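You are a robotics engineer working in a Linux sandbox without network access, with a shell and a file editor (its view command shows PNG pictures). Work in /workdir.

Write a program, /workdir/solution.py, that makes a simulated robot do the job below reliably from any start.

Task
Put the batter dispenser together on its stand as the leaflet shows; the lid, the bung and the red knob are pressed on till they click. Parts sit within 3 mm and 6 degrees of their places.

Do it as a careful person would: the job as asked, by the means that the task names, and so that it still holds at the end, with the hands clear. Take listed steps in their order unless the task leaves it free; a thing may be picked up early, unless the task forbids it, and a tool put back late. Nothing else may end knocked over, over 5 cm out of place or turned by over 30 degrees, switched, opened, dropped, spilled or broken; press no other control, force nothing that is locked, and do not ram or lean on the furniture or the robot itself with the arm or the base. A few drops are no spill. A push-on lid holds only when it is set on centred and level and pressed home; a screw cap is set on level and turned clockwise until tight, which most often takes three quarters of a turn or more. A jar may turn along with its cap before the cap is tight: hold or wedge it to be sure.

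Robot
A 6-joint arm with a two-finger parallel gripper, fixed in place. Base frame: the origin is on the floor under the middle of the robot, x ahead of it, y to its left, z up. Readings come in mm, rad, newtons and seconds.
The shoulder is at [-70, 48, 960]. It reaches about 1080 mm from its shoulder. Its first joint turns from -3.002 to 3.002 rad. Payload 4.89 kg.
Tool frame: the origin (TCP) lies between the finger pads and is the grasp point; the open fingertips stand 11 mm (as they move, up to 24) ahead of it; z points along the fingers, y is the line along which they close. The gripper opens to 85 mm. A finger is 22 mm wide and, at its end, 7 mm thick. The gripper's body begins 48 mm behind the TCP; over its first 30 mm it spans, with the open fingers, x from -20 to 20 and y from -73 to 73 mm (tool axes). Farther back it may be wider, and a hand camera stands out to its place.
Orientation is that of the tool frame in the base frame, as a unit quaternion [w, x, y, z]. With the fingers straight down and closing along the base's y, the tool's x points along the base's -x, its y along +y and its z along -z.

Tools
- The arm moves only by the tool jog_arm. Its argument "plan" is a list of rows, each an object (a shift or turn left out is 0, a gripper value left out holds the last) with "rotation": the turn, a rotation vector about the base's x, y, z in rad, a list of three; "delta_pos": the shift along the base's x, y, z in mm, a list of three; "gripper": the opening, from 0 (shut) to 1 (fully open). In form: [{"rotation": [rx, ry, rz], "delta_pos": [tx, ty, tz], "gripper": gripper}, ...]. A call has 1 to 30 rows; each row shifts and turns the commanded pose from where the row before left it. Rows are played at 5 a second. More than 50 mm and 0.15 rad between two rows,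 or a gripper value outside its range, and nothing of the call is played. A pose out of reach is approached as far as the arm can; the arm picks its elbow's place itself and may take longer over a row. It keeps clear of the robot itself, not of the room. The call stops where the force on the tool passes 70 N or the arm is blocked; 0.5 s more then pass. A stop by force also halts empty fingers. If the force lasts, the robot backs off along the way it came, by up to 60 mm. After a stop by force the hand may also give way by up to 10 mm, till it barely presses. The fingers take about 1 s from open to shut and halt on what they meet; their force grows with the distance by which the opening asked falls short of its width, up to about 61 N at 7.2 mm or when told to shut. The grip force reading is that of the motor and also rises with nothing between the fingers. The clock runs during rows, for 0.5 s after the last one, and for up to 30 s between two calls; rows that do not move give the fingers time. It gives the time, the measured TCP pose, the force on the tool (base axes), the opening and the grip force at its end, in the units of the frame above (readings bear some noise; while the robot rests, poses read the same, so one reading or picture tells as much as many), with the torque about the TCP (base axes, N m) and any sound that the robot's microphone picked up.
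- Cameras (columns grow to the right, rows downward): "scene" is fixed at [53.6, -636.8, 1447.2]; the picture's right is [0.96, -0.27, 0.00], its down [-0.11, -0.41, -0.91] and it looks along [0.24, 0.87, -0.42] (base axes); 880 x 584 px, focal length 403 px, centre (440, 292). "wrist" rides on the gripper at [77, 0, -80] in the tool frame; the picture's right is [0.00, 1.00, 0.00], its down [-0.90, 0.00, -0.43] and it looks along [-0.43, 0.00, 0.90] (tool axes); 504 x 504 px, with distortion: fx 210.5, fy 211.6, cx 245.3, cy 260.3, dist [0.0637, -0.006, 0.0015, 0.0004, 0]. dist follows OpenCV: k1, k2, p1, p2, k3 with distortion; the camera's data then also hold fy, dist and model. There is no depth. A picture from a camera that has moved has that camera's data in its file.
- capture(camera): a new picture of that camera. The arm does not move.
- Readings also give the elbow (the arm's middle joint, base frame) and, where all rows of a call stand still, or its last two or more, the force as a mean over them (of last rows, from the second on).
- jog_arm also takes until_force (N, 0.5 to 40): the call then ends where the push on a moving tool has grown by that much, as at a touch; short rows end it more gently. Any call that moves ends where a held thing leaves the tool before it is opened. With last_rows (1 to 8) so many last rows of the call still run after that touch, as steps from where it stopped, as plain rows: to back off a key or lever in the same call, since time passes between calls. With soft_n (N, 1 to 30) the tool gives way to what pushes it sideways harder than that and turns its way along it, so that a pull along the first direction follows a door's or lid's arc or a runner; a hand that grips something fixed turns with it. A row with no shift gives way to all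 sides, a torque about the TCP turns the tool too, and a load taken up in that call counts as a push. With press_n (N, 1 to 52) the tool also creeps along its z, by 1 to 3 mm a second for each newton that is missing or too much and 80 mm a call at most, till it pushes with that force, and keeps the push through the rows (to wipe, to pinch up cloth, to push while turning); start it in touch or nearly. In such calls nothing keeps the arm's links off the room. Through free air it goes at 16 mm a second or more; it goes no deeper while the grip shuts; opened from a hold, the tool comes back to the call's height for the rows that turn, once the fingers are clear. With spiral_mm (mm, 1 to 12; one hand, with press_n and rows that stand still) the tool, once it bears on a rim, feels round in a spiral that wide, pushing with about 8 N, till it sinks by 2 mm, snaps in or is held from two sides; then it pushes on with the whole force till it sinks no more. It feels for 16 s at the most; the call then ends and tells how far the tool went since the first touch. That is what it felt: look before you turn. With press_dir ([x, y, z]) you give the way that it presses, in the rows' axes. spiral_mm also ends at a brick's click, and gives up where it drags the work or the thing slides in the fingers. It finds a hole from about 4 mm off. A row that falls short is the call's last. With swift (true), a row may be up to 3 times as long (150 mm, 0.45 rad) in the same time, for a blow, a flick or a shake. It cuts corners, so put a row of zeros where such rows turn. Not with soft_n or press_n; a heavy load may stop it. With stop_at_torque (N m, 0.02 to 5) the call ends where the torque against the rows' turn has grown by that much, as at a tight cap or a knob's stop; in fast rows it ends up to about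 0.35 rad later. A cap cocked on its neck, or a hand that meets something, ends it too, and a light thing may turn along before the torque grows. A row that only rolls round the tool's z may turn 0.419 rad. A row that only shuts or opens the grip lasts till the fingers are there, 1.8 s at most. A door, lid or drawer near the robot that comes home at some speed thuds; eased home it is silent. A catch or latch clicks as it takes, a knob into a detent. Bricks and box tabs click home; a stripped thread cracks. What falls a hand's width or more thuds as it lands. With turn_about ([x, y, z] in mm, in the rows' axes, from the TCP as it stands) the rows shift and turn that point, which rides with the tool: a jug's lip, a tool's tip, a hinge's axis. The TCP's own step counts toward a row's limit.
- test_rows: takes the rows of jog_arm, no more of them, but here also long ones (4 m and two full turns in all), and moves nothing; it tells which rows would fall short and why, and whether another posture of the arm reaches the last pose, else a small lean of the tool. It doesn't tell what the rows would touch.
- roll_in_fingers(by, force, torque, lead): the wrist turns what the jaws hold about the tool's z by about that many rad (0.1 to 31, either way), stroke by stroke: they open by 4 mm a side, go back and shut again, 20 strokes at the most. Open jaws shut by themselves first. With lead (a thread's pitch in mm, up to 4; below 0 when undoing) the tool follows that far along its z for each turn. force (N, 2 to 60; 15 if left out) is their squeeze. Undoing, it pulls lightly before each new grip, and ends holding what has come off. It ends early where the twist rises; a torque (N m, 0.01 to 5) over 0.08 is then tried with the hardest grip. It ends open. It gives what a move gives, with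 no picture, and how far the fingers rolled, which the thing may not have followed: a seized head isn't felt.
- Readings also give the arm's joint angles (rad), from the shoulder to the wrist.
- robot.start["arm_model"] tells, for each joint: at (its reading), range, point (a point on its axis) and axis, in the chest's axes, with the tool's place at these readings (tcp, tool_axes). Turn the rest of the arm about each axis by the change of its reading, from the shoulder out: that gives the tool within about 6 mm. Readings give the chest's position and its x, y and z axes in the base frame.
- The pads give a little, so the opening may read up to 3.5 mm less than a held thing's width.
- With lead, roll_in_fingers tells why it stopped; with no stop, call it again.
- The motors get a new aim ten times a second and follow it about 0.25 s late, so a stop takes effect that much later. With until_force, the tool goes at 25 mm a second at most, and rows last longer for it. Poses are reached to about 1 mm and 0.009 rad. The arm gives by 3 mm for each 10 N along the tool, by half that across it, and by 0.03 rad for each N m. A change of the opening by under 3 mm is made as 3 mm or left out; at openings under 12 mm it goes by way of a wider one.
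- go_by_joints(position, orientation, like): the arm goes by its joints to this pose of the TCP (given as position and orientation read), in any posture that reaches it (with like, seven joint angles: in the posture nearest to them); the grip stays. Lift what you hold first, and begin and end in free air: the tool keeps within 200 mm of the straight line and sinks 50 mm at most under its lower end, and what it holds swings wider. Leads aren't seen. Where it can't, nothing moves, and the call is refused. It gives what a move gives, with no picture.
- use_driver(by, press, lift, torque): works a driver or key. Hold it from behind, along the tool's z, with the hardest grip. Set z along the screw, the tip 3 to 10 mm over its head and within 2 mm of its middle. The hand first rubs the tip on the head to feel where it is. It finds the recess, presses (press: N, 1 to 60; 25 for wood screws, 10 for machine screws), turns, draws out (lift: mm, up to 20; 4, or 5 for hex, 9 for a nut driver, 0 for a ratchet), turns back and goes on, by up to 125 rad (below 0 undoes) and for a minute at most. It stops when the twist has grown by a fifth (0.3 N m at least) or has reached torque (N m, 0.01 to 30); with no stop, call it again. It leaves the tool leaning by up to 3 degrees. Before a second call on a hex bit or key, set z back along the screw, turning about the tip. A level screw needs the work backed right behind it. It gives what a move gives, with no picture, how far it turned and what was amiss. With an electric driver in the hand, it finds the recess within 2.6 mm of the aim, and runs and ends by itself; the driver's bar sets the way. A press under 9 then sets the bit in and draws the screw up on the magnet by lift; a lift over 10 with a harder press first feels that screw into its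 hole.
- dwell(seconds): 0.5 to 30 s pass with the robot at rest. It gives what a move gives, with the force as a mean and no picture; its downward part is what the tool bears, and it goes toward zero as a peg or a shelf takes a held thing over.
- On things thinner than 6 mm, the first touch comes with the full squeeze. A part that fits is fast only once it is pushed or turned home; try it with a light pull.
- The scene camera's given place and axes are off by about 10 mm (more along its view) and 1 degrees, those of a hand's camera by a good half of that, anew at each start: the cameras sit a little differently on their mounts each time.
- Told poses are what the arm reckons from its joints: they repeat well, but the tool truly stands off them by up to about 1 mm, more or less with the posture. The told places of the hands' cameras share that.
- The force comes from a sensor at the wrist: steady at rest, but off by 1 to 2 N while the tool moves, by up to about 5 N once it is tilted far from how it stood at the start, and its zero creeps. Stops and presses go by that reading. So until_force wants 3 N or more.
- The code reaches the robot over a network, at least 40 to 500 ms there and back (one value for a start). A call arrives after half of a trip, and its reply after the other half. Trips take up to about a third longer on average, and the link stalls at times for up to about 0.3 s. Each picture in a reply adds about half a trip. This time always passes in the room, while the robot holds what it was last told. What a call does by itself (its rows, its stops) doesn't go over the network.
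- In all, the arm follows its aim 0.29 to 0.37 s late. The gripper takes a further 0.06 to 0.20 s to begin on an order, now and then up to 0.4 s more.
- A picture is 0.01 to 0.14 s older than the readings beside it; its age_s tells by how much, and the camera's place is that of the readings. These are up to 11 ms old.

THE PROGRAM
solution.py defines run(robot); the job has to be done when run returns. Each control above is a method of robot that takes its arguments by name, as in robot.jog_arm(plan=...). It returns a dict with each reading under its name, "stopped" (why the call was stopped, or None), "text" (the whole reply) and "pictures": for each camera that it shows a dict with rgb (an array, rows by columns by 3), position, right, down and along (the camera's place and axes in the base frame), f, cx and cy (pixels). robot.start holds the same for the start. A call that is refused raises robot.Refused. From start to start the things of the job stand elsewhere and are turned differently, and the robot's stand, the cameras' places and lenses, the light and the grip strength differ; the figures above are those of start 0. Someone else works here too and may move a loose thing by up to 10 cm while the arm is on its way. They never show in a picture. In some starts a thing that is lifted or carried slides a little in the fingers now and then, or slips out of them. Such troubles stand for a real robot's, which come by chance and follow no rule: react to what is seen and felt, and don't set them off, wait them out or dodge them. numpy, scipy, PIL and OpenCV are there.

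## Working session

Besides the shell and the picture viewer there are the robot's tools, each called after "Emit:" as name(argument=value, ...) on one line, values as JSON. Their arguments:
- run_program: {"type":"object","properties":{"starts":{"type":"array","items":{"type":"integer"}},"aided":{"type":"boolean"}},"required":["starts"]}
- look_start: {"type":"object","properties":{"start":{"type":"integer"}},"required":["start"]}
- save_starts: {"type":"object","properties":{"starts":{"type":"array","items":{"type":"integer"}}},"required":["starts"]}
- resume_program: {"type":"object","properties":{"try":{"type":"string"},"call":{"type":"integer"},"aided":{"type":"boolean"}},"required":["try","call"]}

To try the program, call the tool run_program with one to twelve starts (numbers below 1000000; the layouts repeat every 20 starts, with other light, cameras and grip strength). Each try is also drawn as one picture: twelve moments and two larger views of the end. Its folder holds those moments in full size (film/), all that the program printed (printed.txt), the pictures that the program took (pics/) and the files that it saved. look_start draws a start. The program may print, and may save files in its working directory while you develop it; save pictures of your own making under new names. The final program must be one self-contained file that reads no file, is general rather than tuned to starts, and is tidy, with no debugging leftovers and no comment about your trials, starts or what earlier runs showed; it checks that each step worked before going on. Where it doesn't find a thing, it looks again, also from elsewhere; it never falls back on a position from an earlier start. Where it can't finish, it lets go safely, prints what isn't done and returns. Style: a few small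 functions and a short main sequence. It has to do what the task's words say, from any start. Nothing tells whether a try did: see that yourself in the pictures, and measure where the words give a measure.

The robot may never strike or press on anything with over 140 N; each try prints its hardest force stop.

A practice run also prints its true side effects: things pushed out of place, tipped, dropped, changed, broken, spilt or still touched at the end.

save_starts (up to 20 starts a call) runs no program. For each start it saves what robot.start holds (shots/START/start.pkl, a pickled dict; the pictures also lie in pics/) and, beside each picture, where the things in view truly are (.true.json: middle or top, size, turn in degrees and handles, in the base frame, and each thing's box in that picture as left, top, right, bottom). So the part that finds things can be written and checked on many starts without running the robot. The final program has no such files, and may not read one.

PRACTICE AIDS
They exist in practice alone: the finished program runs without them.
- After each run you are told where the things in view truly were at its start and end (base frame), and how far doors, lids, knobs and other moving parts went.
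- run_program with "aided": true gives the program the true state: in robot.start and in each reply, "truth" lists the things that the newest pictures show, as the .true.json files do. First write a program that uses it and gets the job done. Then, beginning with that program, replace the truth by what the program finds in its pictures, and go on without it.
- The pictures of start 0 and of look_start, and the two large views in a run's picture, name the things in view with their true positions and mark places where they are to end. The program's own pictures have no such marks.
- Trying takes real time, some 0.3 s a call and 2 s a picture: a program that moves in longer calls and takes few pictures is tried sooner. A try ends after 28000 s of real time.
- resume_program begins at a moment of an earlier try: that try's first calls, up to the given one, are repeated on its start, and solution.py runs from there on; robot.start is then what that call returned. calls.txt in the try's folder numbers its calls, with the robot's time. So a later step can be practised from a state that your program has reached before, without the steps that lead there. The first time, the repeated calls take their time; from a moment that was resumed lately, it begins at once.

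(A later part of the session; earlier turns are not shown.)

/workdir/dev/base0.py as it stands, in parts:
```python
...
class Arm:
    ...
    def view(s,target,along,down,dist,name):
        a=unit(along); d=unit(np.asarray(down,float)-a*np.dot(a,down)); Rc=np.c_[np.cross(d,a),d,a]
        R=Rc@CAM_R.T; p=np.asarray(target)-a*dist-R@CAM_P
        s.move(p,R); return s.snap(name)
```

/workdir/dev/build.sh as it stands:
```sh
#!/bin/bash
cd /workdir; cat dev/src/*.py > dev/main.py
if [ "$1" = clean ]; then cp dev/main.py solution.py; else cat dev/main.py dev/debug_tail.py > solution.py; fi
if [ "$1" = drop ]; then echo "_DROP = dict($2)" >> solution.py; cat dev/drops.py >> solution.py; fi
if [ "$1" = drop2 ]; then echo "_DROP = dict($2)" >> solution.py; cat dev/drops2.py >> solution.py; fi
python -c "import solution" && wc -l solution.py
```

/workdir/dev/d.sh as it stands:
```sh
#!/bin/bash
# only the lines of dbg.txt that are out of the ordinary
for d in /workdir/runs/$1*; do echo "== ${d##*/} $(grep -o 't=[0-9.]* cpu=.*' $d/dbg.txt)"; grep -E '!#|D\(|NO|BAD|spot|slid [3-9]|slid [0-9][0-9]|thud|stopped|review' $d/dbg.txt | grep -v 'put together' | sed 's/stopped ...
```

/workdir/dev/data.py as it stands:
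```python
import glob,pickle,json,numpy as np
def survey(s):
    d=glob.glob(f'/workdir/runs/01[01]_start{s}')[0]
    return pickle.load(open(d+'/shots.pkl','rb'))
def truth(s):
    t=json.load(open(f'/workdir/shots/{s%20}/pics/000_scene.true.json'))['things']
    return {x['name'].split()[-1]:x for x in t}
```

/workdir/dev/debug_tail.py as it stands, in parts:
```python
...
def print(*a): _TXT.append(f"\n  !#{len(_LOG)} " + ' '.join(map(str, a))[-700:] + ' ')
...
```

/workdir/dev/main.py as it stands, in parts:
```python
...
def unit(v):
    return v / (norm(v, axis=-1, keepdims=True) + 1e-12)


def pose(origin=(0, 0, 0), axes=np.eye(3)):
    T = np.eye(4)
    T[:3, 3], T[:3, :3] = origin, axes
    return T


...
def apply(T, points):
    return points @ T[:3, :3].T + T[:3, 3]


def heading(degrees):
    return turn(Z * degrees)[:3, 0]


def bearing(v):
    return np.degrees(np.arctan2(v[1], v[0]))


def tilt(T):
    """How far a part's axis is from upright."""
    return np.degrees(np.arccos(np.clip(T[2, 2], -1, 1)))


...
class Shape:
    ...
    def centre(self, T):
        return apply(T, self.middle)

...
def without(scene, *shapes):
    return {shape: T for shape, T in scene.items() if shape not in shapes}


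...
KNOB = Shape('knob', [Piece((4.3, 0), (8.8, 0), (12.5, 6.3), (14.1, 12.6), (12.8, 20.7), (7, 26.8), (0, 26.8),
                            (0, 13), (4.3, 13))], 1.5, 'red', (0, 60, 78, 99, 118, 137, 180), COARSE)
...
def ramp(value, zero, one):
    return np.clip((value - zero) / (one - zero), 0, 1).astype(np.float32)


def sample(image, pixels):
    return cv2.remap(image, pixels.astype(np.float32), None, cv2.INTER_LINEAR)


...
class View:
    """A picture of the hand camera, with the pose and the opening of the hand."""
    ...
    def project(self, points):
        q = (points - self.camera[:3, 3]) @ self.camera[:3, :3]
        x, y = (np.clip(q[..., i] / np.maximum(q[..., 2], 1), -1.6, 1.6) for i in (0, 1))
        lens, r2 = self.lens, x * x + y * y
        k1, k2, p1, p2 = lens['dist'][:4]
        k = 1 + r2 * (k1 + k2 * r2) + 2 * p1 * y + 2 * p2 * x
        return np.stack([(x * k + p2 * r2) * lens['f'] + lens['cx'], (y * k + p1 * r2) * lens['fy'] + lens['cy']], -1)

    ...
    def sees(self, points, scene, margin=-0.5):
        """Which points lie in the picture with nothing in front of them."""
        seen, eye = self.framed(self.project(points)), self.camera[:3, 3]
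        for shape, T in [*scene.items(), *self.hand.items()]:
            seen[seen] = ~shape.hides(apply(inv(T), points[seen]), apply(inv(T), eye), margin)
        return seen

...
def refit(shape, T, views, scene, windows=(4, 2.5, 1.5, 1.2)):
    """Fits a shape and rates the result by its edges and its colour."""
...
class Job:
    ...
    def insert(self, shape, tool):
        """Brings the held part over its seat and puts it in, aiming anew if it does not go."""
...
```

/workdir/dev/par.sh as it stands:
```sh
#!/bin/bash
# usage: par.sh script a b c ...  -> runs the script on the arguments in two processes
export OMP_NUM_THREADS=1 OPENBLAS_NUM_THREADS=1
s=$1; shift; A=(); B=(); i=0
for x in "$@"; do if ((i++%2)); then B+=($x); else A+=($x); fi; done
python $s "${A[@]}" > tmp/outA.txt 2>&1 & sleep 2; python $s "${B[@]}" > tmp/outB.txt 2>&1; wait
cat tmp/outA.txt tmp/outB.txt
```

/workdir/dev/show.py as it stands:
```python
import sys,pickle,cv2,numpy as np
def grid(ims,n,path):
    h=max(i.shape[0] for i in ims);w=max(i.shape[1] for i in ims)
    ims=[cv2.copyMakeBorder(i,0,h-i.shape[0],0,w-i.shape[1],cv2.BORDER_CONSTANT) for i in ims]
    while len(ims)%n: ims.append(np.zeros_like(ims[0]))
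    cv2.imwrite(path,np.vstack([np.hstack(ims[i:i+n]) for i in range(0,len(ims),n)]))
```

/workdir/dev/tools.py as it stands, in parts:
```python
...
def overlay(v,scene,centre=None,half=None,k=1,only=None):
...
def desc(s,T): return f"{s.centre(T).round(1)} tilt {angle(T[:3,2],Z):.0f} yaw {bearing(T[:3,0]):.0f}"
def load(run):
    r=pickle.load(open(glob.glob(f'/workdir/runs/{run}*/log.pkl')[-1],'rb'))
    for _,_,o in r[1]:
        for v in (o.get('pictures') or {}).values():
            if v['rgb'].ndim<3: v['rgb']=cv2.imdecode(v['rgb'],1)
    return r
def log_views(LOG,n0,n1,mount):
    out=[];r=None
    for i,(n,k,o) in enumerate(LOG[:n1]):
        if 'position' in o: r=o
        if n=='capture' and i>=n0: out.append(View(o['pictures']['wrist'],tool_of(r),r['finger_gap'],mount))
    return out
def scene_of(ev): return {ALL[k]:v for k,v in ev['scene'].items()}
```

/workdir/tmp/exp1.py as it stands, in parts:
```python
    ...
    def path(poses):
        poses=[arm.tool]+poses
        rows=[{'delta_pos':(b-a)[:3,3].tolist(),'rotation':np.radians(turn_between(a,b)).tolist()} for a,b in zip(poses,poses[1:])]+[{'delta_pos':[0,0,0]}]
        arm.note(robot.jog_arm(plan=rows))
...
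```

```bash
cd /workdir; dev/build.sh
```

```text
1376 solution.py
```

Emit:
run_program(starts=[200,201,202,203,204,205,206,207,208,209,210,211], aided=true)

```text
start 200: the program ran to its end; ended at 974 s after 360 calls; force stops 0; side effects: none; picture: runs/029_start200/film.png
truly, at the start (base frame, mm): dispenser stand middle [633.0, 533.0, 815.0], turned -40.0 degrees; batter hopper middle [269.0, 617.0, 800.0], turned 134.0 degrees; valve rod middle [414.0, 556.0, 834.0], turned -46.0 degrees; valve spring middle [626.0, 321.0, 764.0], turned 150.0 degrees; lifting bar middle [377.0, 539.0, 750.0], turned -48.0 degrees; hopper lid middle [853.0, 331.0, 759.0], turned -180.0 degrees; filler bung middle [736.0, 489.0, 747.0], turned -132.0 degrees; red rod knob middle [709.0, 404.0, 756.0], turned -162.0 degrees; grey prep board middle [434.0, 644.0, 789.0], turned -46.0 degrees
truly, at the end (base frame, mm): dispenser stand middle [633.0, 533.0, 815.0], turned -40.0 degrees; batter hopper middle [626.0, 525.0, 866.0], turned -92.0 degrees; lifting bar middle [626.0, 525.0, 964.0], turned 141.0 degrees; hopper lid middle [626.0, 525.0, 941.0], turned -39.0 degrees; filler bung middle [652.0, 503.0, 943.0], turned -164.0 degrees; red rod knob middle [626.0, 525.0, 985.0], turned -128.0 degrees; leaflet middle [822.0, 721.0, 868.0], turned -32.0 degrees; grey prep board middle [434.0, 644.0, 789.0], turned -46.0 degrees; grey prep board middle [759.0, 343.0, 749.0], turned -51.0 degrees
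!#360 The dispenser is put together.

start 201: the program ran to its end; ended at 863 s after 330 calls; force stops 0; side effects: none; picture: runs/029_start201/film.png
truly, at the start (base frame, mm): dispenser stand middle [465.0, 618.0, 815.0], turned -38.0 degrees; batter hopper middle [262.0, 781.0, 814.0], turned -38.0 degrees; valve rod middle [230.0, 648.0, 834.0], turned -38.0 degrees; valve spring middle [534.0, 484.0, 764.0], turned 42.0 degrees; lifting bar middle [240.0, 579.0, 749.0], turned -118.0 degrees; hopper lid middle [683.0, 432.0, 759.0], turned 1.0 degrees; filler bung middle [457.0, 333.0, 747.0], turned 16.0 degrees; red rod knob middle [593.0, 339.0, 756.0], turned 74.0 degrees
truly, at the end (base frame, mm): dispenser stand middle [465.0, 618.0, 815.0], turned -38.0 degrees; batter hopper middle [458.0, 609.0, 866.0], turned -90.0 degrees; lifting bar middle [458.0, 609.0, 964.0], turned 142.0 degrees; hopper lid middle [458.0, 609.0, 941.0], turned -38.0 degrees; filler bung middle [485.0, 588.0, 943.0], turned 111.0 degrees; red rod knob middle [459.0, 609.0, 985.0], turned -159.0 degrees; leaflet middle [600.0, 854.0, 868.0], turned -42.0 degrees; grey prep board middle [586.0, 437.0, 749.0], turned -49.0 degrees; grey prep board middle [235.0, 738.0, 789.0], turned -37.0 degrees
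!#330 The dispenser is put together.

start 202: the program ran to its end; ended at 1002 s after 369 calls; force stops 0; side effects: none; picture: runs/029_start202/film.png
truly, at the start (base frame, mm): dispenser stand middle [447.0, 551.0, 815.0], turned -45.0 degrees; batter hopper middle [245.0, 710.0, 814.0], turned -30.0 degrees; valve rod middle [230.0, 574.0, 834.0], turned -30.0 degrees; valve spring middle [534.0, 185.0, 743.0], turned 152.0 degrees; lifting bar middle [148.0, 592.0, 750.0], turned 27.0 degrees; hopper lid middle [647.0, 380.0, 759.0], turned 116.0 degrees; filler bung middle [497.0, 387.0, 755.0], turned -89.0 degrees; red rod knob middle [522.0, 500.0, 749.0], turned 133.0 degrees; grey prep board middle [573.0, 358.0, 749.0], turned -46.0 degrees
truly, at the end (base frame, mm): dispenser stand middle [447.0, 551.0, 815.0], turned -45.0 degrees; batter hopper middle [438.0, 544.0, 866.0], turned -165.0 degrees; lifting bar middle [438.0, 544.0, 964.0], turned -45.0 degrees; hopper lid middle [438.0, 544.0, 941.0], turned -45.0 degrees; filler bung middle [462.0, 520.0, 943.0], turned -104.0 degrees; red rod knob middle [438.0, 544.0, 985.0], turned -43.0 degrees; leaflet middle [686.0, 726.0, 868.0], turned -35.0 degrees; grey prep board middle [226.0, 663.0, 789.0], turned -29.0 degrees; grey prep board middle [573.0, 358.0, 749.0], turned -46.0 degrees
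!#369 The dispenser is put together.

start 203: the program ran to its end; ended at 1277 s after 449 calls; force stops 1, the hardest at 70 N; side effects: none; picture: runs/029_start203/film.png
truly, at the start (base frame, mm): dispenser stand middle [581.0, 535.0, 815.0], turned 121.0 degrees; batter hopper middle [429.0, 711.0, 814.0], turned -42.0 degrees; valve rod middle [387.0, 581.0, 834.0], turned -42.0 degrees; valve spring middle [619.0, 266.0, 764.0], turned -5.0 degrees; lifting bar middle [379.0, 642.0, 750.0], turned -41.0 degrees; hopper lid middle [781.0, 319.0, 759.0], turned 100.0 degrees; filler bung middle [686.0, 250.0, 755.0], turned -49.0 degrees; red rod knob middle [592.0, 334.0, 756.0], turned -76.0 degrees; grey prep board middle [714.0, 347.0, 749.0], turned -49.0 degrees
truly, at the end (base frame, mm): dispenser stand middle [581.0, 535.0, 815.0], turned 121.0 degrees; batter hopper middle [591.0, 541.0, 866.0], turned 110.0 degrees; lifting bar middle [591.0, 541.0, 964.0], turned 120.0 degrees; hopper lid middle [591.0, 541.0, 941.0], turned 121.0 degrees; filler bung middle [573.0, 570.0, 943.0], turned -168.0 degrees; red rod knob middle [590.0, 541.0, 985.0], turned -45.0 degrees; leaflet middle [775.0, 733.0, 868.0], turned -47.0 degrees; grey prep board middle [714.0, 347.0, 749.0], turned -49.0 degrees; grey prep board middle [400.0, 671.0, 789.0], turned -42.0 degrees
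!#449 The dispenser is put together.

start 204: the program ran to its end; ended at 1024 s after 405 calls; force stops 0; side effects: none; picture: runs/029_start204/film.png
truly, at the start (base frame, mm): dispenser stand middle [573.0, 500.0, 815.0], turned -40.0 degrees; batter hopper middle [439.0, 659.0, 814.0], turned -44.0 degrees; valve rod middle [392.0, 530.0, 834.0], turned -44.0 degrees; valve spring middle [682.0, 436.0, 743.0], turned 45.0 degrees; lifting bar middle [516.0, 607.0, 750.0], turned -124.0 degrees; hopper lid middle [713.0, 282.0, 759.0], turned 148.0 degrees; filler bung middle [597.0, 235.0, 755.0], turned 112.0 degrees; red rod knob middle [683.0, 156.0, 756.0], turned 14.0 degrees; grey prep board middle [408.0, 619.0, 789.0], turned -44.0 degrees
truly, at the end (base frame, mm): dispenser stand middle [573.0, 500.0, 815.0], turned -40.0 degrees; batter hopper middle [567.0, 491.0, 866.0], turned -126.0 degrees; lifting bar middle [567.0, 491.0, 964.0], turned 140.0 degrees; hopper lid middle [567.0, 491.0, 941.0], turned -40.0 degrees; filler bung middle [593.0, 469.0, 943.0], turned -109.0 degrees; red rod knob middle [566.0, 491.0, 985.0], turned -160.0 degrees; leaflet middle [773.0, 619.0, 868.0], turned -44.0 degrees; grey prep board middle [408.0, 618.0, 789.0], turned -44.0 degrees; grey prep board middle [714.0, 290.0, 749.0], turned -45.0 degrees
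!#405 The dispenser is put together.

start 205: the program ran to its end; ended at 992 s after 406 calls; force stops 0; side effects: none; picture: runs/029_start205/film.png
truly, at the start (base frame, mm): dispenser stand middle [568.0, 490.0, 815.0], turned -53.0 degrees; batter hopper middle [409.0, 639.0, 814.0], turned -42.0 degrees; valve rod middle [365.0, 509.0, 834.0], turned -42.0 degrees; valve spring middle [707.0, 364.0, 764.0], turned -167.0 degrees; lifting bar middle [294.0, 568.0, 750.0], turned 28.0 degrees; hopper lid middle [831.0, 257.0, 758.0], turned -163.0 degrees; filler bung middle [636.0, 211.0, 755.0], turned -143.0 degrees; red rod knob middle [577.0, 383.0, 750.0], turned 109.0 degrees
truly, at the end (base frame, mm): dispenser stand middle [568.0, 490.0, 815.0], turned -53.0 degrees; batter hopper middle [557.0, 483.0, 866.0], turned -85.0 degrees; lifting bar middle [557.0, 483.0, 964.0], turned -54.0 degrees; hopper lid middle [557.0, 483.0, 941.0], turned -53.0 degrees; filler bung middle [578.0, 455.0, 943.0], turned -16.0 degrees; red rod knob middle [557.0, 483.0, 985.0], turned -94.0 degrees; leaflet middle [758.0, 655.0, 868.0], turned -40.0 degrees; grey prep board middle [378.0, 600.0, 789.0], turned -42.0 degrees; grey prep board middle [723.0, 299.0, 749.0], turned -38.0 degrees
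!#406 The dispenser is put together.

start 206: the program ran to its end; ended at 827 s after 340 calls; force stops 0; side effects: none; picture: runs/029_start206/film.png
truly, at the start (base frame, mm): dispenser stand middle [542.0, 515.0, 815.0], turned 140.0 degrees; batter hopper middle [392.0, 668.0, 814.0], turned -48.0 degrees; valve rod middle [335.0, 544.0, 834.0], turned -48.0 degrees; valve spring middle [598.0, 383.0, 764.0], turned 32.0 degrees; lifting bar middle [254.0, 587.0, 750.0], turned 93.0 degrees; hopper lid middle [680.0, 330.0, 759.0], turned 143.0 degrees; filler bung middle [593.0, 175.0, 747.0], turned -20.0 degrees; red rod knob middle [568.0, 258.0, 756.0], turned 67.0 degrees; grey prep board middle [679.0, 325.0, 749.0], turned -45.0 degrees
truly, at the end (base frame, mm): dispenser stand middle [542.0, 515.0, 815.0], turned 140.0 degrees; batter hopper middle [549.0, 525.0, 866.0], turned -175.0 degrees; lifting bar middle [549.0, 525.0, 964.0], turned 139.0 degrees; hopper lid middle [549.0, 525.0, 941.0], turned 139.0 degrees; filler bung middle [523.0, 547.0, 943.0], turned 173.0 degrees; red rod knob middle [550.0, 525.0, 985.0], turned -107.0 degrees; leaflet middle [760.0, 752.0, 868.0], turned -41.0 degrees; grey prep board middle [358.0, 631.0, 789.0], turned -48.0 degrees; grey prep board middle [679.0, 325.0, 749.0], turned -45.0 degrees
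!#340 The dispenser is put together.

start 207: the program ran to its end; ended at 960 s after 383 calls; force stops 0; side effects: none; picture: runs/029_start207/film.png
truly, at the start (base frame, mm): dispenser stand middle [591.0, 522.0, 815.0], turned -47.0 degrees; batter hopper middle [440.0, 704.0, 814.0], turned -51.0 degrees; valve rod middle [378.0, 582.0, 834.0], turned -51.0 degrees; valve spring middle [679.0, 223.0, 764.0], turned -121.0 degrees; lifting bar middle [247.0, 670.0, 750.0], turned -58.0 degrees; hopper lid middle [754.0, 425.0, 759.0], turned -90.0 degrees; filler bung middle [585.0, 351.0, 755.0], turned 99.0 degrees; red rod knob middle [853.0, 251.0, 749.0], turned -109.0 degrees
truly, at the end (base frame, mm): dispenser stand middle [591.0, 522.0, 815.0], turned -47.0 degrees; batter hopper middle [583.0, 515.0, 866.0], turned -115.0 degrees; lifting bar middle [583.0, 516.0, 964.0], turned -46.0 degrees; hopper lid middle [583.0, 515.0, 941.0], turned -46.0 degrees; filler bung middle [606.0, 490.0, 943.0], turned -123.0 degrees; red rod knob middle [583.0, 515.0, 985.0], turned -44.0 degrees; grey prep board middle [714.0, 361.0, 749.0], turned -45.0 degrees; leaflet middle [754.0, 795.0, 868.0], turned -58.0 degrees; grey prep board middle [404.0, 669.0, 789.0], turned -51.0 degrees
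!#383 The dispenser is put together.

start 208: the program ran to its end; ended at 776 s after 309 calls; force stops 0; side effects: none; picture: runs/029_start208/film.png
truly, at the start (base frame, mm): dispenser stand middle [475.0, 577.0, 815.0], turned -52.0 degrees; batter hopper middle [322.0, 753.0, 814.0], turned -45.0 degrees; valve rod middle [272.0, 626.0, 834.0], turned -45.0 degrees; valve spring middle [579.0, 345.0, 764.0], turned -92.0 degrees; lifting bar middle [347.0, 618.0, 746.0], turned -135.0 degrees; hopper lid middle [725.0, 384.0, 759.0], turned -167.0 degrees; filler bung middle [611.0, 274.0, 755.0], turned 143.0 degrees; red rod knob middle [549.0, 299.0, 756.0], turned -172.0 degrees; grey prep board middle [624.0, 407.0, 749.0], turned -50.0 degrees
truly, at the end (base frame, mm): dispenser stand middle [475.0, 577.0, 815.0], turned -52.0 degrees; batter hopper middle [466.0, 570.0, 866.0], turned -76.0 degrees; lifting bar middle [467.0, 571.0, 964.0], turned -52.0 degrees; hopper lid middle [466.0, 570.0, 941.0], turned -52.0 degrees; filler bung middle [487.0, 543.0, 943.0], turned 31.0 degrees; red rod knob middle [467.0, 571.0, 985.0], turned -60.0 degrees; grey prep board middle [624.0, 407.0, 749.0], turned -50.0 degrees; grey prep board middle [290.0, 715.0, 789.0], turned -45.0 degrees; leaflet middle [701.0, 814.0, 868.0], turned -47.0 degrees
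!#309 The dispenser is put together.

start 209: the program ran to its end; ended at 865 s after 338 calls; force stops 0; side effects: none; picture: runs/029_start209/film.png
truly, at the start (base frame, mm): dispenser stand middle [525.0, 527.0, 815.0], turned -46.0 degrees; batter hopper middle [392.0, 684.0, 814.0], turned -43.0 degrees; valve rod middle [347.0, 555.0, 834.0], turned -43.0 degrees; valve spring middle [705.0, 271.0, 764.0], turned 13.0 degrees; lifting bar middle [226.0, 612.0, 750.0], turned -1.0 degrees; hopper lid middle [657.0, 429.0, 759.0], turned -39.0 degrees; filler bung middle [645.0, 184.0, 755.0], turned 80.0 degrees; red rod knob middle [773.0, 230.0, 749.0], turned 177.0 degrees; grey prep board middle [670.0, 326.0, 749.0], turned -38.0 degrees
truly, at the end (base frame, mm): dispenser stand middle [525.0, 527.0, 815.0], turned -46.0 degrees; batter hopper middle [517.0, 519.0, 866.0], turned 171.0 degrees; lifting bar middle [517.0, 519.0, 964.0], turned -46.0 degrees; hopper lid middle [517.0, 519.0, 941.0], turned -46.0 degrees; filler bung middle [541.0, 495.0, 943.0], turned -146.0 degrees; red rod knob middle [517.0, 519.0, 985.0], turned 157.0 degrees; leaflet middle [721.0, 715.0, 868.0], turned -52.0 degrees; grey prep board middle [362.0, 643.0, 789.0], turned -43.0 degrees; grey prep board middle [670.0, 326.0, 749.0], turned -38.0 degrees
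!#338 The dispenser is put together.

start 210: the program ran to its end; ended at 1117 s after 377 calls; force stops 0; side effects: none; picture: runs/029_start210/film.png
truly, at the start (base frame, mm): dispenser stand middle [429.0, 625.0, 815.0], turned -41.0 degrees; batter hopper middle [151.0, 748.0, 808.0], turned 168.0 degrees; valve rod middle [261.0, 679.0, 834.0], turned -43.0 degrees; valve spring middle [625.0, 561.0, 764.0], turned -60.0 degrees; lifting bar middle [264.0, 897.0, 750.0], turned -139.0 degrees; hopper lid middle [669.0, 373.0, 758.0], turned 104.0 degrees; filler bung middle [515.0, 380.0, 755.0], turned 171.0 degrees; red rod knob middle [513.0, 578.0, 749.0], turned 92.0 degrees
truly, at the end (base frame, mm): dispenser stand middle [429.0, 625.0, 815.0], turned -41.0 degrees; batter hopper middle [422.0, 617.0, 866.0], turned -17.0 degrees; lifting bar middle [422.0, 617.0, 964.0], turned -41.0 degrees; hopper lid middle [422.0, 617.0, 941.0], turned -41.0 degrees; filler bung middle [447.0, 595.0, 943.0], turned -126.0 degrees; red rod knob middle [421.0, 617.0, 985.0], turned 68.0 degrees; leaflet middle [644.0, 783.0, 868.0], turned -41.0 degrees; grey prep board middle [275.0, 768.0, 789.0], turned -43.0 degrees; grey prep board middle [573.0, 431.0, 749.0], turned -45.0 degrees
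!#377 The dispenser is put together.

start 211: the program ran to its end; ended at 853 s after 296 calls; force stops 0; side effects: none; picture: runs/029_start211/film.png
truly, at the start (base frame, mm): dispenser stand middle [513.0, 486.0, 815.0], turned -130.0 degrees; batter hopper middle [330.0, 637.0, 814.0], turned -39.0 degrees; valve rod middle [295.0, 505.0, 834.0], turned -39.0 degrees; valve spring middle [588.0, 337.0, 764.0], turned 123.0 degrees; lifting bar middle [178.0, 560.0, 750.0], turned -76.0 degrees; hopper lid middle [720.0, 234.0, 759.0], turned -47.0 degrees; filler bung middle [656.0, 299.0, 755.0], turned 105.0 degrees; red rod knob middle [622.0, 375.0, 756.0], turned 116.0 degrees; grey prep board middle [303.0, 595.0, 789.0], turned -39.0 degrees; grey prep board middle [635.0, 281.0, 749.0], turned -44.0 degrees
truly, at the end (base frame, mm): dispenser stand middle [513.0, 486.0, 815.0], turned -130.0 degrees; batter hopper middle [504.0, 494.0, 866.0], turned 140.0 degrees; lifting bar middle [504.0, 494.0, 964.0], turned 50.0 degrees; hopper lid middle [504.0, 494.0, 941.0], turned -129.0 degrees; filler bung middle [483.0, 467.0, 943.0], turned -69.0 degrees; red rod knob middle [505.0, 494.0, 985.0], turned 151.0 degrees; leaflet middle [742.0, 710.0, 868.0], turned -62.0 degrees; grey prep board middle [304.0, 594.0, 789.0], turned -39.0 degrees; grey prep board middle [635.0, 281.0, 749.0], turned -44.0 degrees
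!#296 The dispenser is put together.
```

```bash
cd /workdir; rm -rf dev/src_029; cp -r dev/src dev/src_029; dev/d.sh 029 330; grep -h -o "t=[0-9.]* cpu=[0-9]*" runs/029*/dbg.txt | tr '\n' ' '
```

```text
== 029_start200 t=974.1 cpu=122 
hopper#21: loc(t0/0 e1.6 m62) P(0 L0 w3+14) h58(slid 0.5 e1.8) h58(slid 4.2 e1.4) low(2.8) ok 
bung#163: loc(t109/111 e0.6 m65) P(109 L8 w27+14) D(110 L8) loc(t111/111 e0.9 m57) P(111 L30 w27+14) D(54 L27) loc(t53/53 e0.6 m61) P(53 L24 w16+14) D(0 L29) loc(t0/0 e0.2 m66) P(0 L0 w16+14) <snap> low(-0.5) ok 
== 029_start201 t=863.3 cpu=101 
bung#166: loc(t111/111 e1.4 m66) P(111 L30 w27+14) D(54 L27) loc(t54/53 e0.6 m69) P(54 L24 w16+14) D(0 L30) loc(t0/0 e0.7 m68) P(0 L0 w16+14) <snap> low(-2.4) ok 
== 029_start202 t=1002.0 cpu=136 
spring#91: loc(t90/90 e1.1 m79) P(90 L45 w16+14) D(0 L45) loc(t0/180 e0.7 m79) P(0 L0 w16+14) low(0.1) ok 
knob#278: loc(t137/137 e0.8 m69) P(137 L26 w28+14) D(99 L63) loc(t100/99 e0.6 m74) P(100 L41 w28+14) D(15 L44) loc(t0/0 e1.1 m82) P(0 L0 w28+14) <snap> low(0.0) ok 
== 029_start203 t=1276.6 cpu=177 
rod#55: loc(t0/0 e0.4 m70) P(0 L0 w8+14) h67 <thud> <#75 LEFT> 
  !#75 the arm stopped on its way (LEFT) review loc(t27/27 e1.0 m62 @[51,72,82]) P(27 L17 w8+14) h71 <#109 LEFT> 
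  !#109 the arm stopped on its way (LEFT) review loc(t94/93 e1.5 m48 @[76,108,9]) P(94 L0 w8+14) <#141 LEFT> 
  !#141 the rod slipped out review loc(t93/93 e1.1 m47 @[75,107,8]) P(93 L0 w8+14) h53(slid 1.3 e2.0) D(94 L0) h64(slid 2.5 e2.3) loc(t97/95 e2.4 m54) P(97 L50 w8+14) h64(slid 1.1 e3.1) h49 low(0.3) ok 
bung#296: loc(t0/0 e1.2 m69) P(0 L0 w16+14) <snap> <#323 stopped in row 4: the force on the tool passed its> low(-3.4) ok 
bar#337: loc(t0/0 e1.2 m76) P(0 L24 w24+5) h75(slid 0.6 e2.3) D(0 L24) h78(slid 0.8 e1.8) loc(t0/0 e1.1 m81) P(0 L0 w20+14) h60(slid 0.4 e2.1) h58(slid 0.6 e2.3) low(0.8) ok 
== 029_start204 t=1023.8 cpu=119 
spring#90: loc(t90/90 e0.3 m75) P(90 L45 w16+14) D(0 L45) loc(t0/180 e1.3 m79) P(0 L0 w16+14) <#143 LEFT> 
  !#143 the arm stopped on its way (LEFT) review loc(t0/180 e0.4 m81 @[-246,-100,28]) P(0 L0 w16+14) low(-0.2) ok 
bar#284: loc(t0/0 e0.6 m79) P(0 L24 w30+14) h40(slid 1.2 e5.6) D(0 L24) <thud> 
  !#312 the arm stopped on its way (LEFT) review loc(t0/0 e0.7 m83 @[213,-70,15]) P(0 L0 w20+14) h66 h49 low(0.7) ok 
== 029_start205 t=991.5 cpu=119 
knob#245: loc(t0/114 e0.7 m70) P(0 L16 w28+14) low(NO -5.2) low(NO -5.3) low(NO -5.4) 
  !#311 the knob does not go in D(0 L16) review loc(t84/78 e1.2 m75 @[312,39,21]) P(84 L30 w28+14) D(0 L54) loc(t0/0 e0.6 m78) P(0 L0 w28+14) <snap> low(-5.3) ok 
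== 029_start206 t=826.9 cpu=108 
spot(stand m32) 
bung#174: loc(t110/111 e0.5 m75) P(110 L30 w27+14) D(54 L26) loc(t53/53 e0.7 m66) P(53 L24 w16+14) D(0 L29) loc(t0/0 e0.6 m73) P(0 L0 w16+14) <snap> low(-1.9) ok 
== 029_start207 t=959.6 cpu=117 
  !#185 the bung is not where it was review loc(t0/0 e0.9 m72 @[203,-118,20]) P(0 L0 w16+14) <snap> low(-0.6) ok 
bar#237: loc(t11/12 e0.7 m78) P(11 L9 w20+14) h64 <thud> <#259 LEFT> 
  !#259 the arm stopped on its way (LEFT) review loc(t0/0 e0.4 m71 @[-185,-84,15]) P(0 L0 w20+14) h63 h64 low(0.2) ok 
knob#314: loc(t76/78 e0.6 m68) P(76 L36 w28+14) D(0 L40) loc(t0/0 e0.4 m81) P(0 L0 w28+14) <snap> low(-1.2) ok 
== 029_start208 t=775.6 cpu=110 
bar#201: loc(t31/30 e0.5 m61) P(12 L14 w24+14) h53 D(0 L7) h59 loc(t0/0 e0.5 m75) P(0 L0 w20+14) h53 h55 low(0.3) ok 
== 029_start209 t=865.3 cpu=97 
knob#244: loc(t138/138 e0.9 m66) P(138 L0 w28+14) D(78 L60) loc(t74/78 e0.5 m76) P(74 L36 w28+14) D(0 L38) loc(t0/0 e0.9 m75) P(0 L0 w28+14) <snap> low(-0.3) ok 
== 029_start210 t=1116.9 cpu=119 
bar#213: loc(t1/0 e0.5 m79) P(19 L37 w27+14) h71(slid 2.6 e1.5) D(2 L30) h70(slid 2.4 e0.8) loc(t0/0 e0.7 m85) P(0 L0 w20+14) h60 h55(slid 0.5 e1.8) low(0.7) ok 
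knob#283: loc(t179/180 e0.5 m73) P(179 L41 w28+14) D(99 L41) loc(t99/99 e0.8 m67) P(99 L36 w28+14) D(15 L48) loc(t0/0 e0.9 m79) P(0 L0 w28+14) <snap> low(-0.6) ok 
== 029_start211 t=852.5 cpu=96 
t=974.1 cpu=122 t=863.3 cpu=101 t=1002.0 cpu=136 t=1276.6 cpu=177 t=1023.8 cpu=119 t=991.5 cpu=119 t=826.9 cpu=108 t=959.6 cpu=117 t=775.6 cpu=110 t=865.3 cpu=97 t=1116.9 cpu=119 t=852.5 cpu=96 
```

View /workdir/runs/029_start203/film.png

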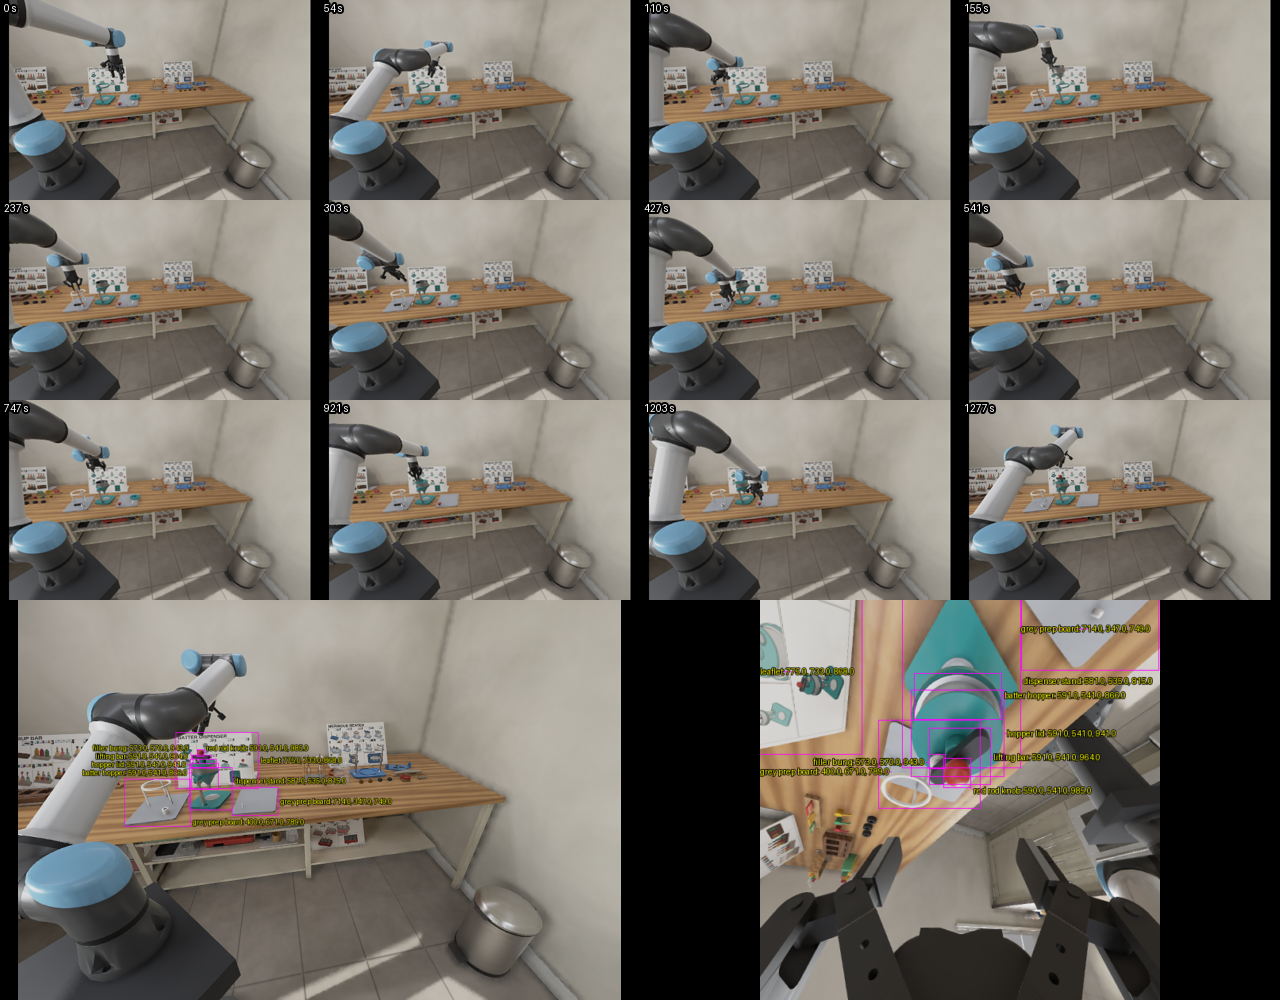

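```bash
cd /workdir; cat > tmp/c.py <<'E'
import sys;sys.path.insert(0,'dev');sys.path.insert(0,'tmp')
from tools import *
st,LOG,EV=load('029_start203')
for i in range(313,328):
    n,k,o=LOG[i]
    if 'position' in o: print(i,n,np.round(o['position'],1),np.round(o['wrist_force'],1),round(o['finger_gap'],1),o.get('heard'),(o.get('stopped') or '')[:30],np.sum([r.get('delta_pos',[0,0,0]) for r in k['plan']],0).round(1))
st,LOG,EV=load('029_start205')
e=[e for e in EV if e['name']=='locate' and e['shape']=='knob'][0]
V=log_views(LOG,e['n0'],e['n1'],e['mount']);sc=scene_of(e);T=sc[KNOB]
print(len(V),desc(KNOB,T),[x for x in LOG[e['n1']-1][2].get('truth',[]) if 'knob' in x['name']])
grid([overlay(v,sc,KNOB.centre(T),35,4,only=[KNOB]) for v in V]+[overlay(v,{},KNOB.centre(T),35,4) for v in V],len(V),'tmp/o.png')
E
python tmp/c.py
```

```text
313 jog_arm [ 574.8  569.5 1079.8] [1.  0.1 0.8] 16.4 None  [-7.270e+01  2.068e+02 -2.000e-01]
314 jog_arm [573.7 569.8 990.7] [0.7 0.3 1.4] 16.4 None  [ -1.4   0.5 -89.1]
316 jog_arm [573.2 569.2 991.3] [1.1 0.6 0.8] 16.4 None  [-0.2 -1.   0.4]
317 jog_arm [573.1 569.5 973.9] [1.  1.1 2.3] 16.4 None stopped in row 10: the force o [  0.3  -0.4 -24.2]
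318 jog_arm [573.2 569.5 973.1] [0.4 1.  9.1] 16.4 None  [ 0.  0. -5.]
319 jog_arm [573.4 569.4 972.3] [-0.5 -1.5 17. ] 16.4 None  [ 0.  0. -5.]
320 jog_arm [573.5 569.  971.8] [-1.4 -3.9 25.2] 16.4 None  [ 0.  0. -5.]
321 jog_arm [573.5 569.5 969.8] [-2.  -2.6 31.5] 16.4 None  [ 0.  0. -5.]
322 jog_arm [574.2 569.8 965.7] [0.6 1.5 3.6] 16.4 snap stopped in row 4: the force on [ 0.  0. -5.]
323 jog_arm [574.4 569.8 964.8] [0.  1.1 0.8] 30.4 None  [0 0 0]
324 jog_arm [574.  569.8 987. ] [1.  0.7 0.3] 30.4 None  [ 0.  0. 22.]
325 jog_arm [574.  569.7 999.8] [1.  0.9 0.1] 30.4 None  [ 0.  0. 13.]
326 jog_arm [ 583.1  568.3 1023.6] [1.4 1.  1. ] 30.4 None  [ 8.4 -2.2 24.2]
327 jog_arm [ 583.1  568.3 1023.6] [1.6 0.7 1.1] 85.0 None  [0 0 0]
4 [576.8 383.1 749.3] tilt 0 yaw -0 [{'name': 'red rod knob', 'centre': [577.0, 383.0, 750.0], 'size': [29.0, 29.0, 27.0], 'yaw': 109.0, 'tilt': 114, 'foot_top_z': [729.0, 771.0]}]
```

View /workdir/tmp/o.png

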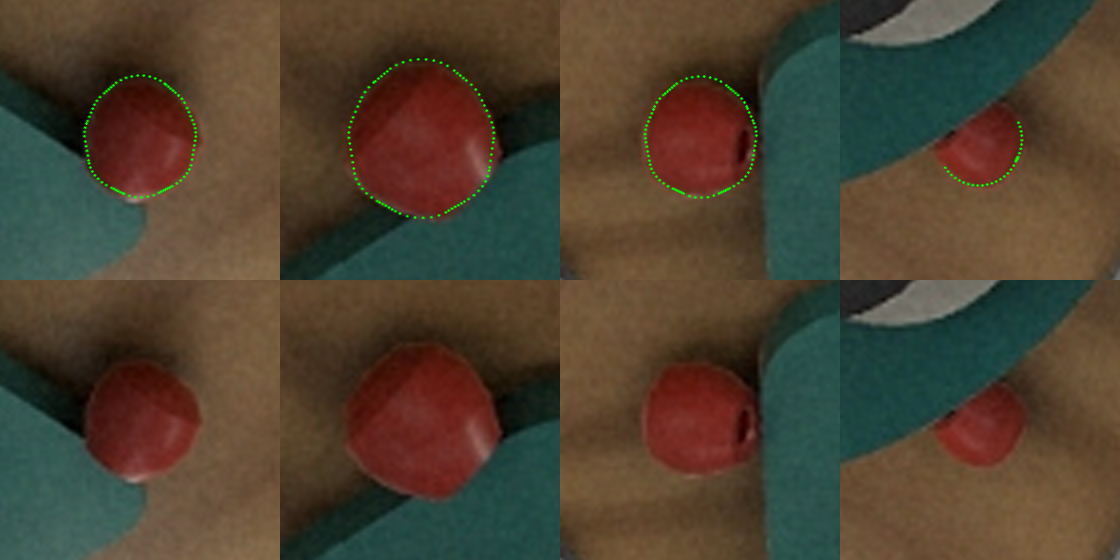

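```bash
cd /workdir; cat > tmp/c.py <<'E'
import sys;sys.path.insert(0,'dev');sys.path.insert(0,'tmp')
from tools import *
st,LOG,EV=load('029_start205')
e=[e for e in EV if e['name']=='locate' and e['shape']=='knob'][0]
V=log_views(LOG,e['n0'],e['n1'],e['mount']);sc=scene_of(e);T=sc[KNOB]
def hole(P):
    rings = apply(P, np.array([[heading(45 * k) * r for k in range(8)] for r in (1.2, 7)]))
    reds = [np.median(sample(view.image, view.project(rings))[..., 0], 1) for view in V]
    facing = [ramp(P[:3, 2] @ unit(rings[0, 0] - view.camera[:3, 3]), 0.15, 0.5) for view in V]
    return [(round(float(f),1),round(float(h/(c+1)),2)) for f,(h,c) in zip(facing,reds)]
starts = [pose(KNOB.centre(T)) @ p @ pose(-KNOB.middle) for p in KNOB.postures]
R=[refit(KNOB,s,V,sc) for s in starts]
for k in np.argsort([-r[1] for r in R])[:12]:
    P,m=R[k];print(k,round(m,2),round(tilt(P)),round(bearing(P[:3,2])),hole(P))
E
python tmp/c.py
```

```text
71 0.72 116 -45 [(0.0, 1.06), (0.0, 1.23), (0.7, 0.84), (1.0, 0.86)]
0 0.7 2 -83 [(0.0, 1.03), (0.0, 1.11), (0.0, 1.06), (0.0, 1.19)]
16 0.69 67 -59 [(0.0, 1.05), (0.0, 1.05), (0.0, 1.14), (0.0, 1.05)]
70 0.68 119 -51 [(0.0, 1.05), (0.0, 1.18), (0.6, 1.18), (1.0, 0.73)]
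12 0.68 66 -128 [(0.0, 1.17), (0.0, 0.99), (0.0, 1.03), (0.0, 1.08)]
33 0.68 80 -79 [(0.0, 1.05), (0.0, 1.02), (0.0, 1.02), (0.0, 0.94)]
14 0.68 64 -102 [(0.0, 1.39), (0.0, 0.99), (0.0, 0.86), (0.0, 0.94)]
13 0.68 65 -121 [(0.0, 1.18), (0.0, 0.99), (0.0, 1.03), (0.0, 1.01)]
34 0.67 76 -63 [(0.0, 1.1), (0.0, 1.04), (0.0, 1.23), (0.0, 1.0)]
52 0.67 96 -67 [(0.0, 1.01), (0.0, 1.03), (0.0, 1.11), (0.3, 1.02)]
49 0.67 89 -104 [(0.0, 1.08), (0.0, 1.06), (0.0, 1.04), (0.1, 0.95)]
31 0.66 75 -119 [(0.0, 1.13), (0.0, 1.01), (0.0, 1.08), (0.0, 1.01)]
```

```bash
cd /workdir; cat > tmp/kc.py <<'E'
import sys;sys.path.insert(0,'dev');sys.path.insert(0,'tmp')
from tools import *
for d in sys.argv[1:]:
    try: st,LOG,EV=load(d.split('/')[-1])
    except Exception as x: continue
    out=[]
    for e in EV:
        if e['name']=='locate' and e['shape']=='knob' and 'knob' in e['scene']:
            tr=[x for x in LOG[e['n1']-1][2].get('truth',[]) if x['name']=='red rod knob']
            if not tr: continue
            V=log_views(LOG,e['n0'],e['n1'],e['mount'])[-4:];sc=scene_of(e);T=sc[KNOB]
            starts = [pose(KNOB.centre(T)) @ p @ pose(-KNOB.middle) for p in KNOB.postures]
            R=[refit(KNOB,s,V,sc) for s in starts]
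            out.append(dict(run=d[-12:],true=tr[0],R=R,views=[(v.lens,v.tool,85) for v in V],mount=e['mount'],scene=e['scene']))
    pickle.dump(out,open(f'tmp/kc/{d[-12:]}.pkl','wb'));print(d[-3:],len(out),end='; ',flush=True)
E
mkdir -p tmp/kc; time dev/par.sh tmp/kc.py runs/026* runs/027* runs/028* runs/029*
```

```text
121 1; 126 0; 131 1; 134 0; 136 1; 138 1; 140 1; 144 1; 146 1; 148 1; 150 0; 154 1; 163 0; 169 11; 172 12; 176 0; 200 1; 202 3; 204 1; 206 1; 208 1; 210 3; 123 1; 128 1; 132 1; 135 2; 137 3; 139 1; 142 3; 145 4; 147 2; 149 3; 153 2; 157 3; 165 2; 171 0; 173 5; 178 3; 201 1; 203 1; 205 3; 207 2; 209 3; 211 1; 
real	4m9.016s
user	7m46.052s
sys	0m2.704s
```

```bash
cd /workdir; cat > tmp/ke.py <<'E'
import sys;sys.path.insert(0,'dev');sys.path.insert(0,'tmp')
from tools import *
D=[e for f in sorted(glob.glob('tmp/kc/*.pkl')) for e in pickle.load(open(f,'rb'))]
print(len(D))
def old(P,V,sc):
    rings = apply(P, np.array([[heading(45 * k) * r for k in range(8)] for r in (1.2, 7)]))
    reds = [np.median(sample(view.image, view.project(rings))[..., 0], 1) for view in V]
    facing = [ramp(P[:3, 2] @ unit(rings[0, 0] - view.camera[:3, 3]), 0.15, 0.5) for view in V]
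    return 0.2 * sum(f * (0.8 - min(1, hole / (face + 1))) for f, (hole, face) in zip(facing, reds))
def mk(rs,pc,w,z,vis):
  def new(P,V,sc):
    rings = apply(P, np.array([[heading(45 * k) * r for k in range(8)] for r in (*rs, 7)]))
    s=0
    for v in V:
        red=sample(v.image,v.project(rings))[...,0]
        f=ramp(P[:3, 2] @ unit(P[:3,3] - v.camera[:3, 3]), 0.15, 0.5)
        if f and vis: f=f*v.sees(P[None,:3,3],without(sc,KNOB))[0]
        s+=f*(z-min(1,np.percentile(red[:-1],pc)/(np.median(red[-1])+1)))
    return w*s
  return new
M=dict(old=old,a=mk((1.2,3),10,.2,.8,1),b=mk((1.2,3),25,.2,.8,1),c=mk((1.2,3),25,.4,.8,1),d=mk((1.2,3),25,.3,.9,1),e=mk((1.5,3.5),10,.3,.8,1),f=mk((1.2,),50,.2,.8,1))
res={k+s:[] for k in M for s in ('','/2')}
for e in D:
    V=[View(*v,e['mount']) for v in e['views']];sc=scene_of(e)
    for k,f in M.items():
        m=np.array([r[1]+f(r[0],V,sc) for r in e['R']]);t=np.array([tilt(r[0]) for r in e['R']]);err=abs(t-e['true']['tilt'])
        for s,ix in (('',np.arange(len(m))),('/2',np.r_[np.arange(0,len(m),2),len(m)-1])):
            good=err[ix]<15
            res[k+s].append((err[ix][m[ix].argmax()],m[ix][good].max(initial=-9)-m[ix][err[ix]>30].max(initial=-9)))
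for k,r in res.items():
    r=np.array(r);print(k,'err>15:',[(D[i]['run'][-3:],D[i]['true']['tilt'],int(r[i,0])) for i in np.flatnonzero(r[:,0]>12)],'mean',r[:,0].mean().round(1),'margins',np.sort(r[:,1])[:8].round(2))
E
python tmp/ke.py
```

```text
89
old err>15: [('145', 114, 48), ('172', 163, 14), ('178', 99, 23)] mean 2.1 margins [-0.01 -0.01  0.    0.02  0.06  0.08  0.08  0.08]
old/2 err>15: [('145', 114, 48), ('169', 99, 13), ('172', 163, 14), ('172', 99, 12), ('173', 78, 74), ('178', 99, 23), ('205', 114, 111)] mean 4.7 margins [-0.04 -0.03 -0.03 -0.    0.01  0.01  0.06  0.06]
a err>15: [('172', 163, 14), ('178', 99, 23)] mean 1.5 margins [0.   0.02 0.03 0.03 0.06 0.08 0.08 0.08]
a/2 err>15: [('169', 99, 13), ('172', 163, 14), ('172', 99, 12), ('178', 99, 23), ('205', 114, 111)] mean 3.4 margins [-0.03  0.    0.    0.02  0.03  0.03  0.06  0.08]
b err>15: [('172', 163, 14), ('178', 99, 23)] mean 1.5 margins [-0.01  0.01  0.02  0.03  0.06  0.08  0.08  0.08]
b/2 err>15: [('145', 114, 48), ('169', 99, 13), ('172', 163, 14), ('172', 99, 12), ('178', 99, 23), ('205', 114, 111)] mean 3.9 margins [-0.04 -0.01 -0.01  0.02  0.02  0.02  0.06  0.08]
c err>15: [('172', 163, 14)] mean 1.5 margins [0.03 0.03 0.04 0.06 0.06 0.08 0.08 0.08]
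c/2 err>15: [('145', 114, 13), ('169', 99, 13), ('172', 163, 14), ('172', 99, 12), ('205', 114, 111)] mean 3.5 margins [-0.03  0.01  0.03  0.04  0.06  0.06  0.08  0.08]
d err>15: [('172', 163, 14)] mean 1.5 margins [0.04 0.05 0.06 0.07 0.07 0.08 0.08 0.08]
d/2 err>15: [('145', 114, 13), ('169', 99, 13), ('172', 163, 14), ('172', 99, 12), ('205', 114, 111)] mean 3.6 margins [-0.01  0.04  0.05  0.05  0.06  0.07  0.08  0.08]
e err>15: [('172', 163, 14)] mean 1.4 margins [0.03 0.03 0.04 0.05 0.06 0.08 0.08 0.08]
e/2 err>15: [('145', 114, 13), ('169', 99, 13), ('172', 163, 14), ('172', 99, 12), ('205', 114, 111)] mean 3.5 margins [-0.03  0.02  0.03  0.04  0.05  0.06  0.06  0.08]
f err>15: [('145', 114, 48), ('172', 163, 14), ('178', 99, 23)] mean 2.1 margins [-0.01 -0.01  0.01  0.02  0.06  0.08  0.08  0.08]
f/2 err>15: [('145', 114, 48), ('169', 99, 13), ('172', 163, 14), ('172', 99, 12), ('173', 78, 74), ('178', 99, 23), ('205', 114, 111)] mean 4.7 margins [-0.04 -0.04 -0.03 -0.    0.01  0.01  0.06  0.06]
```

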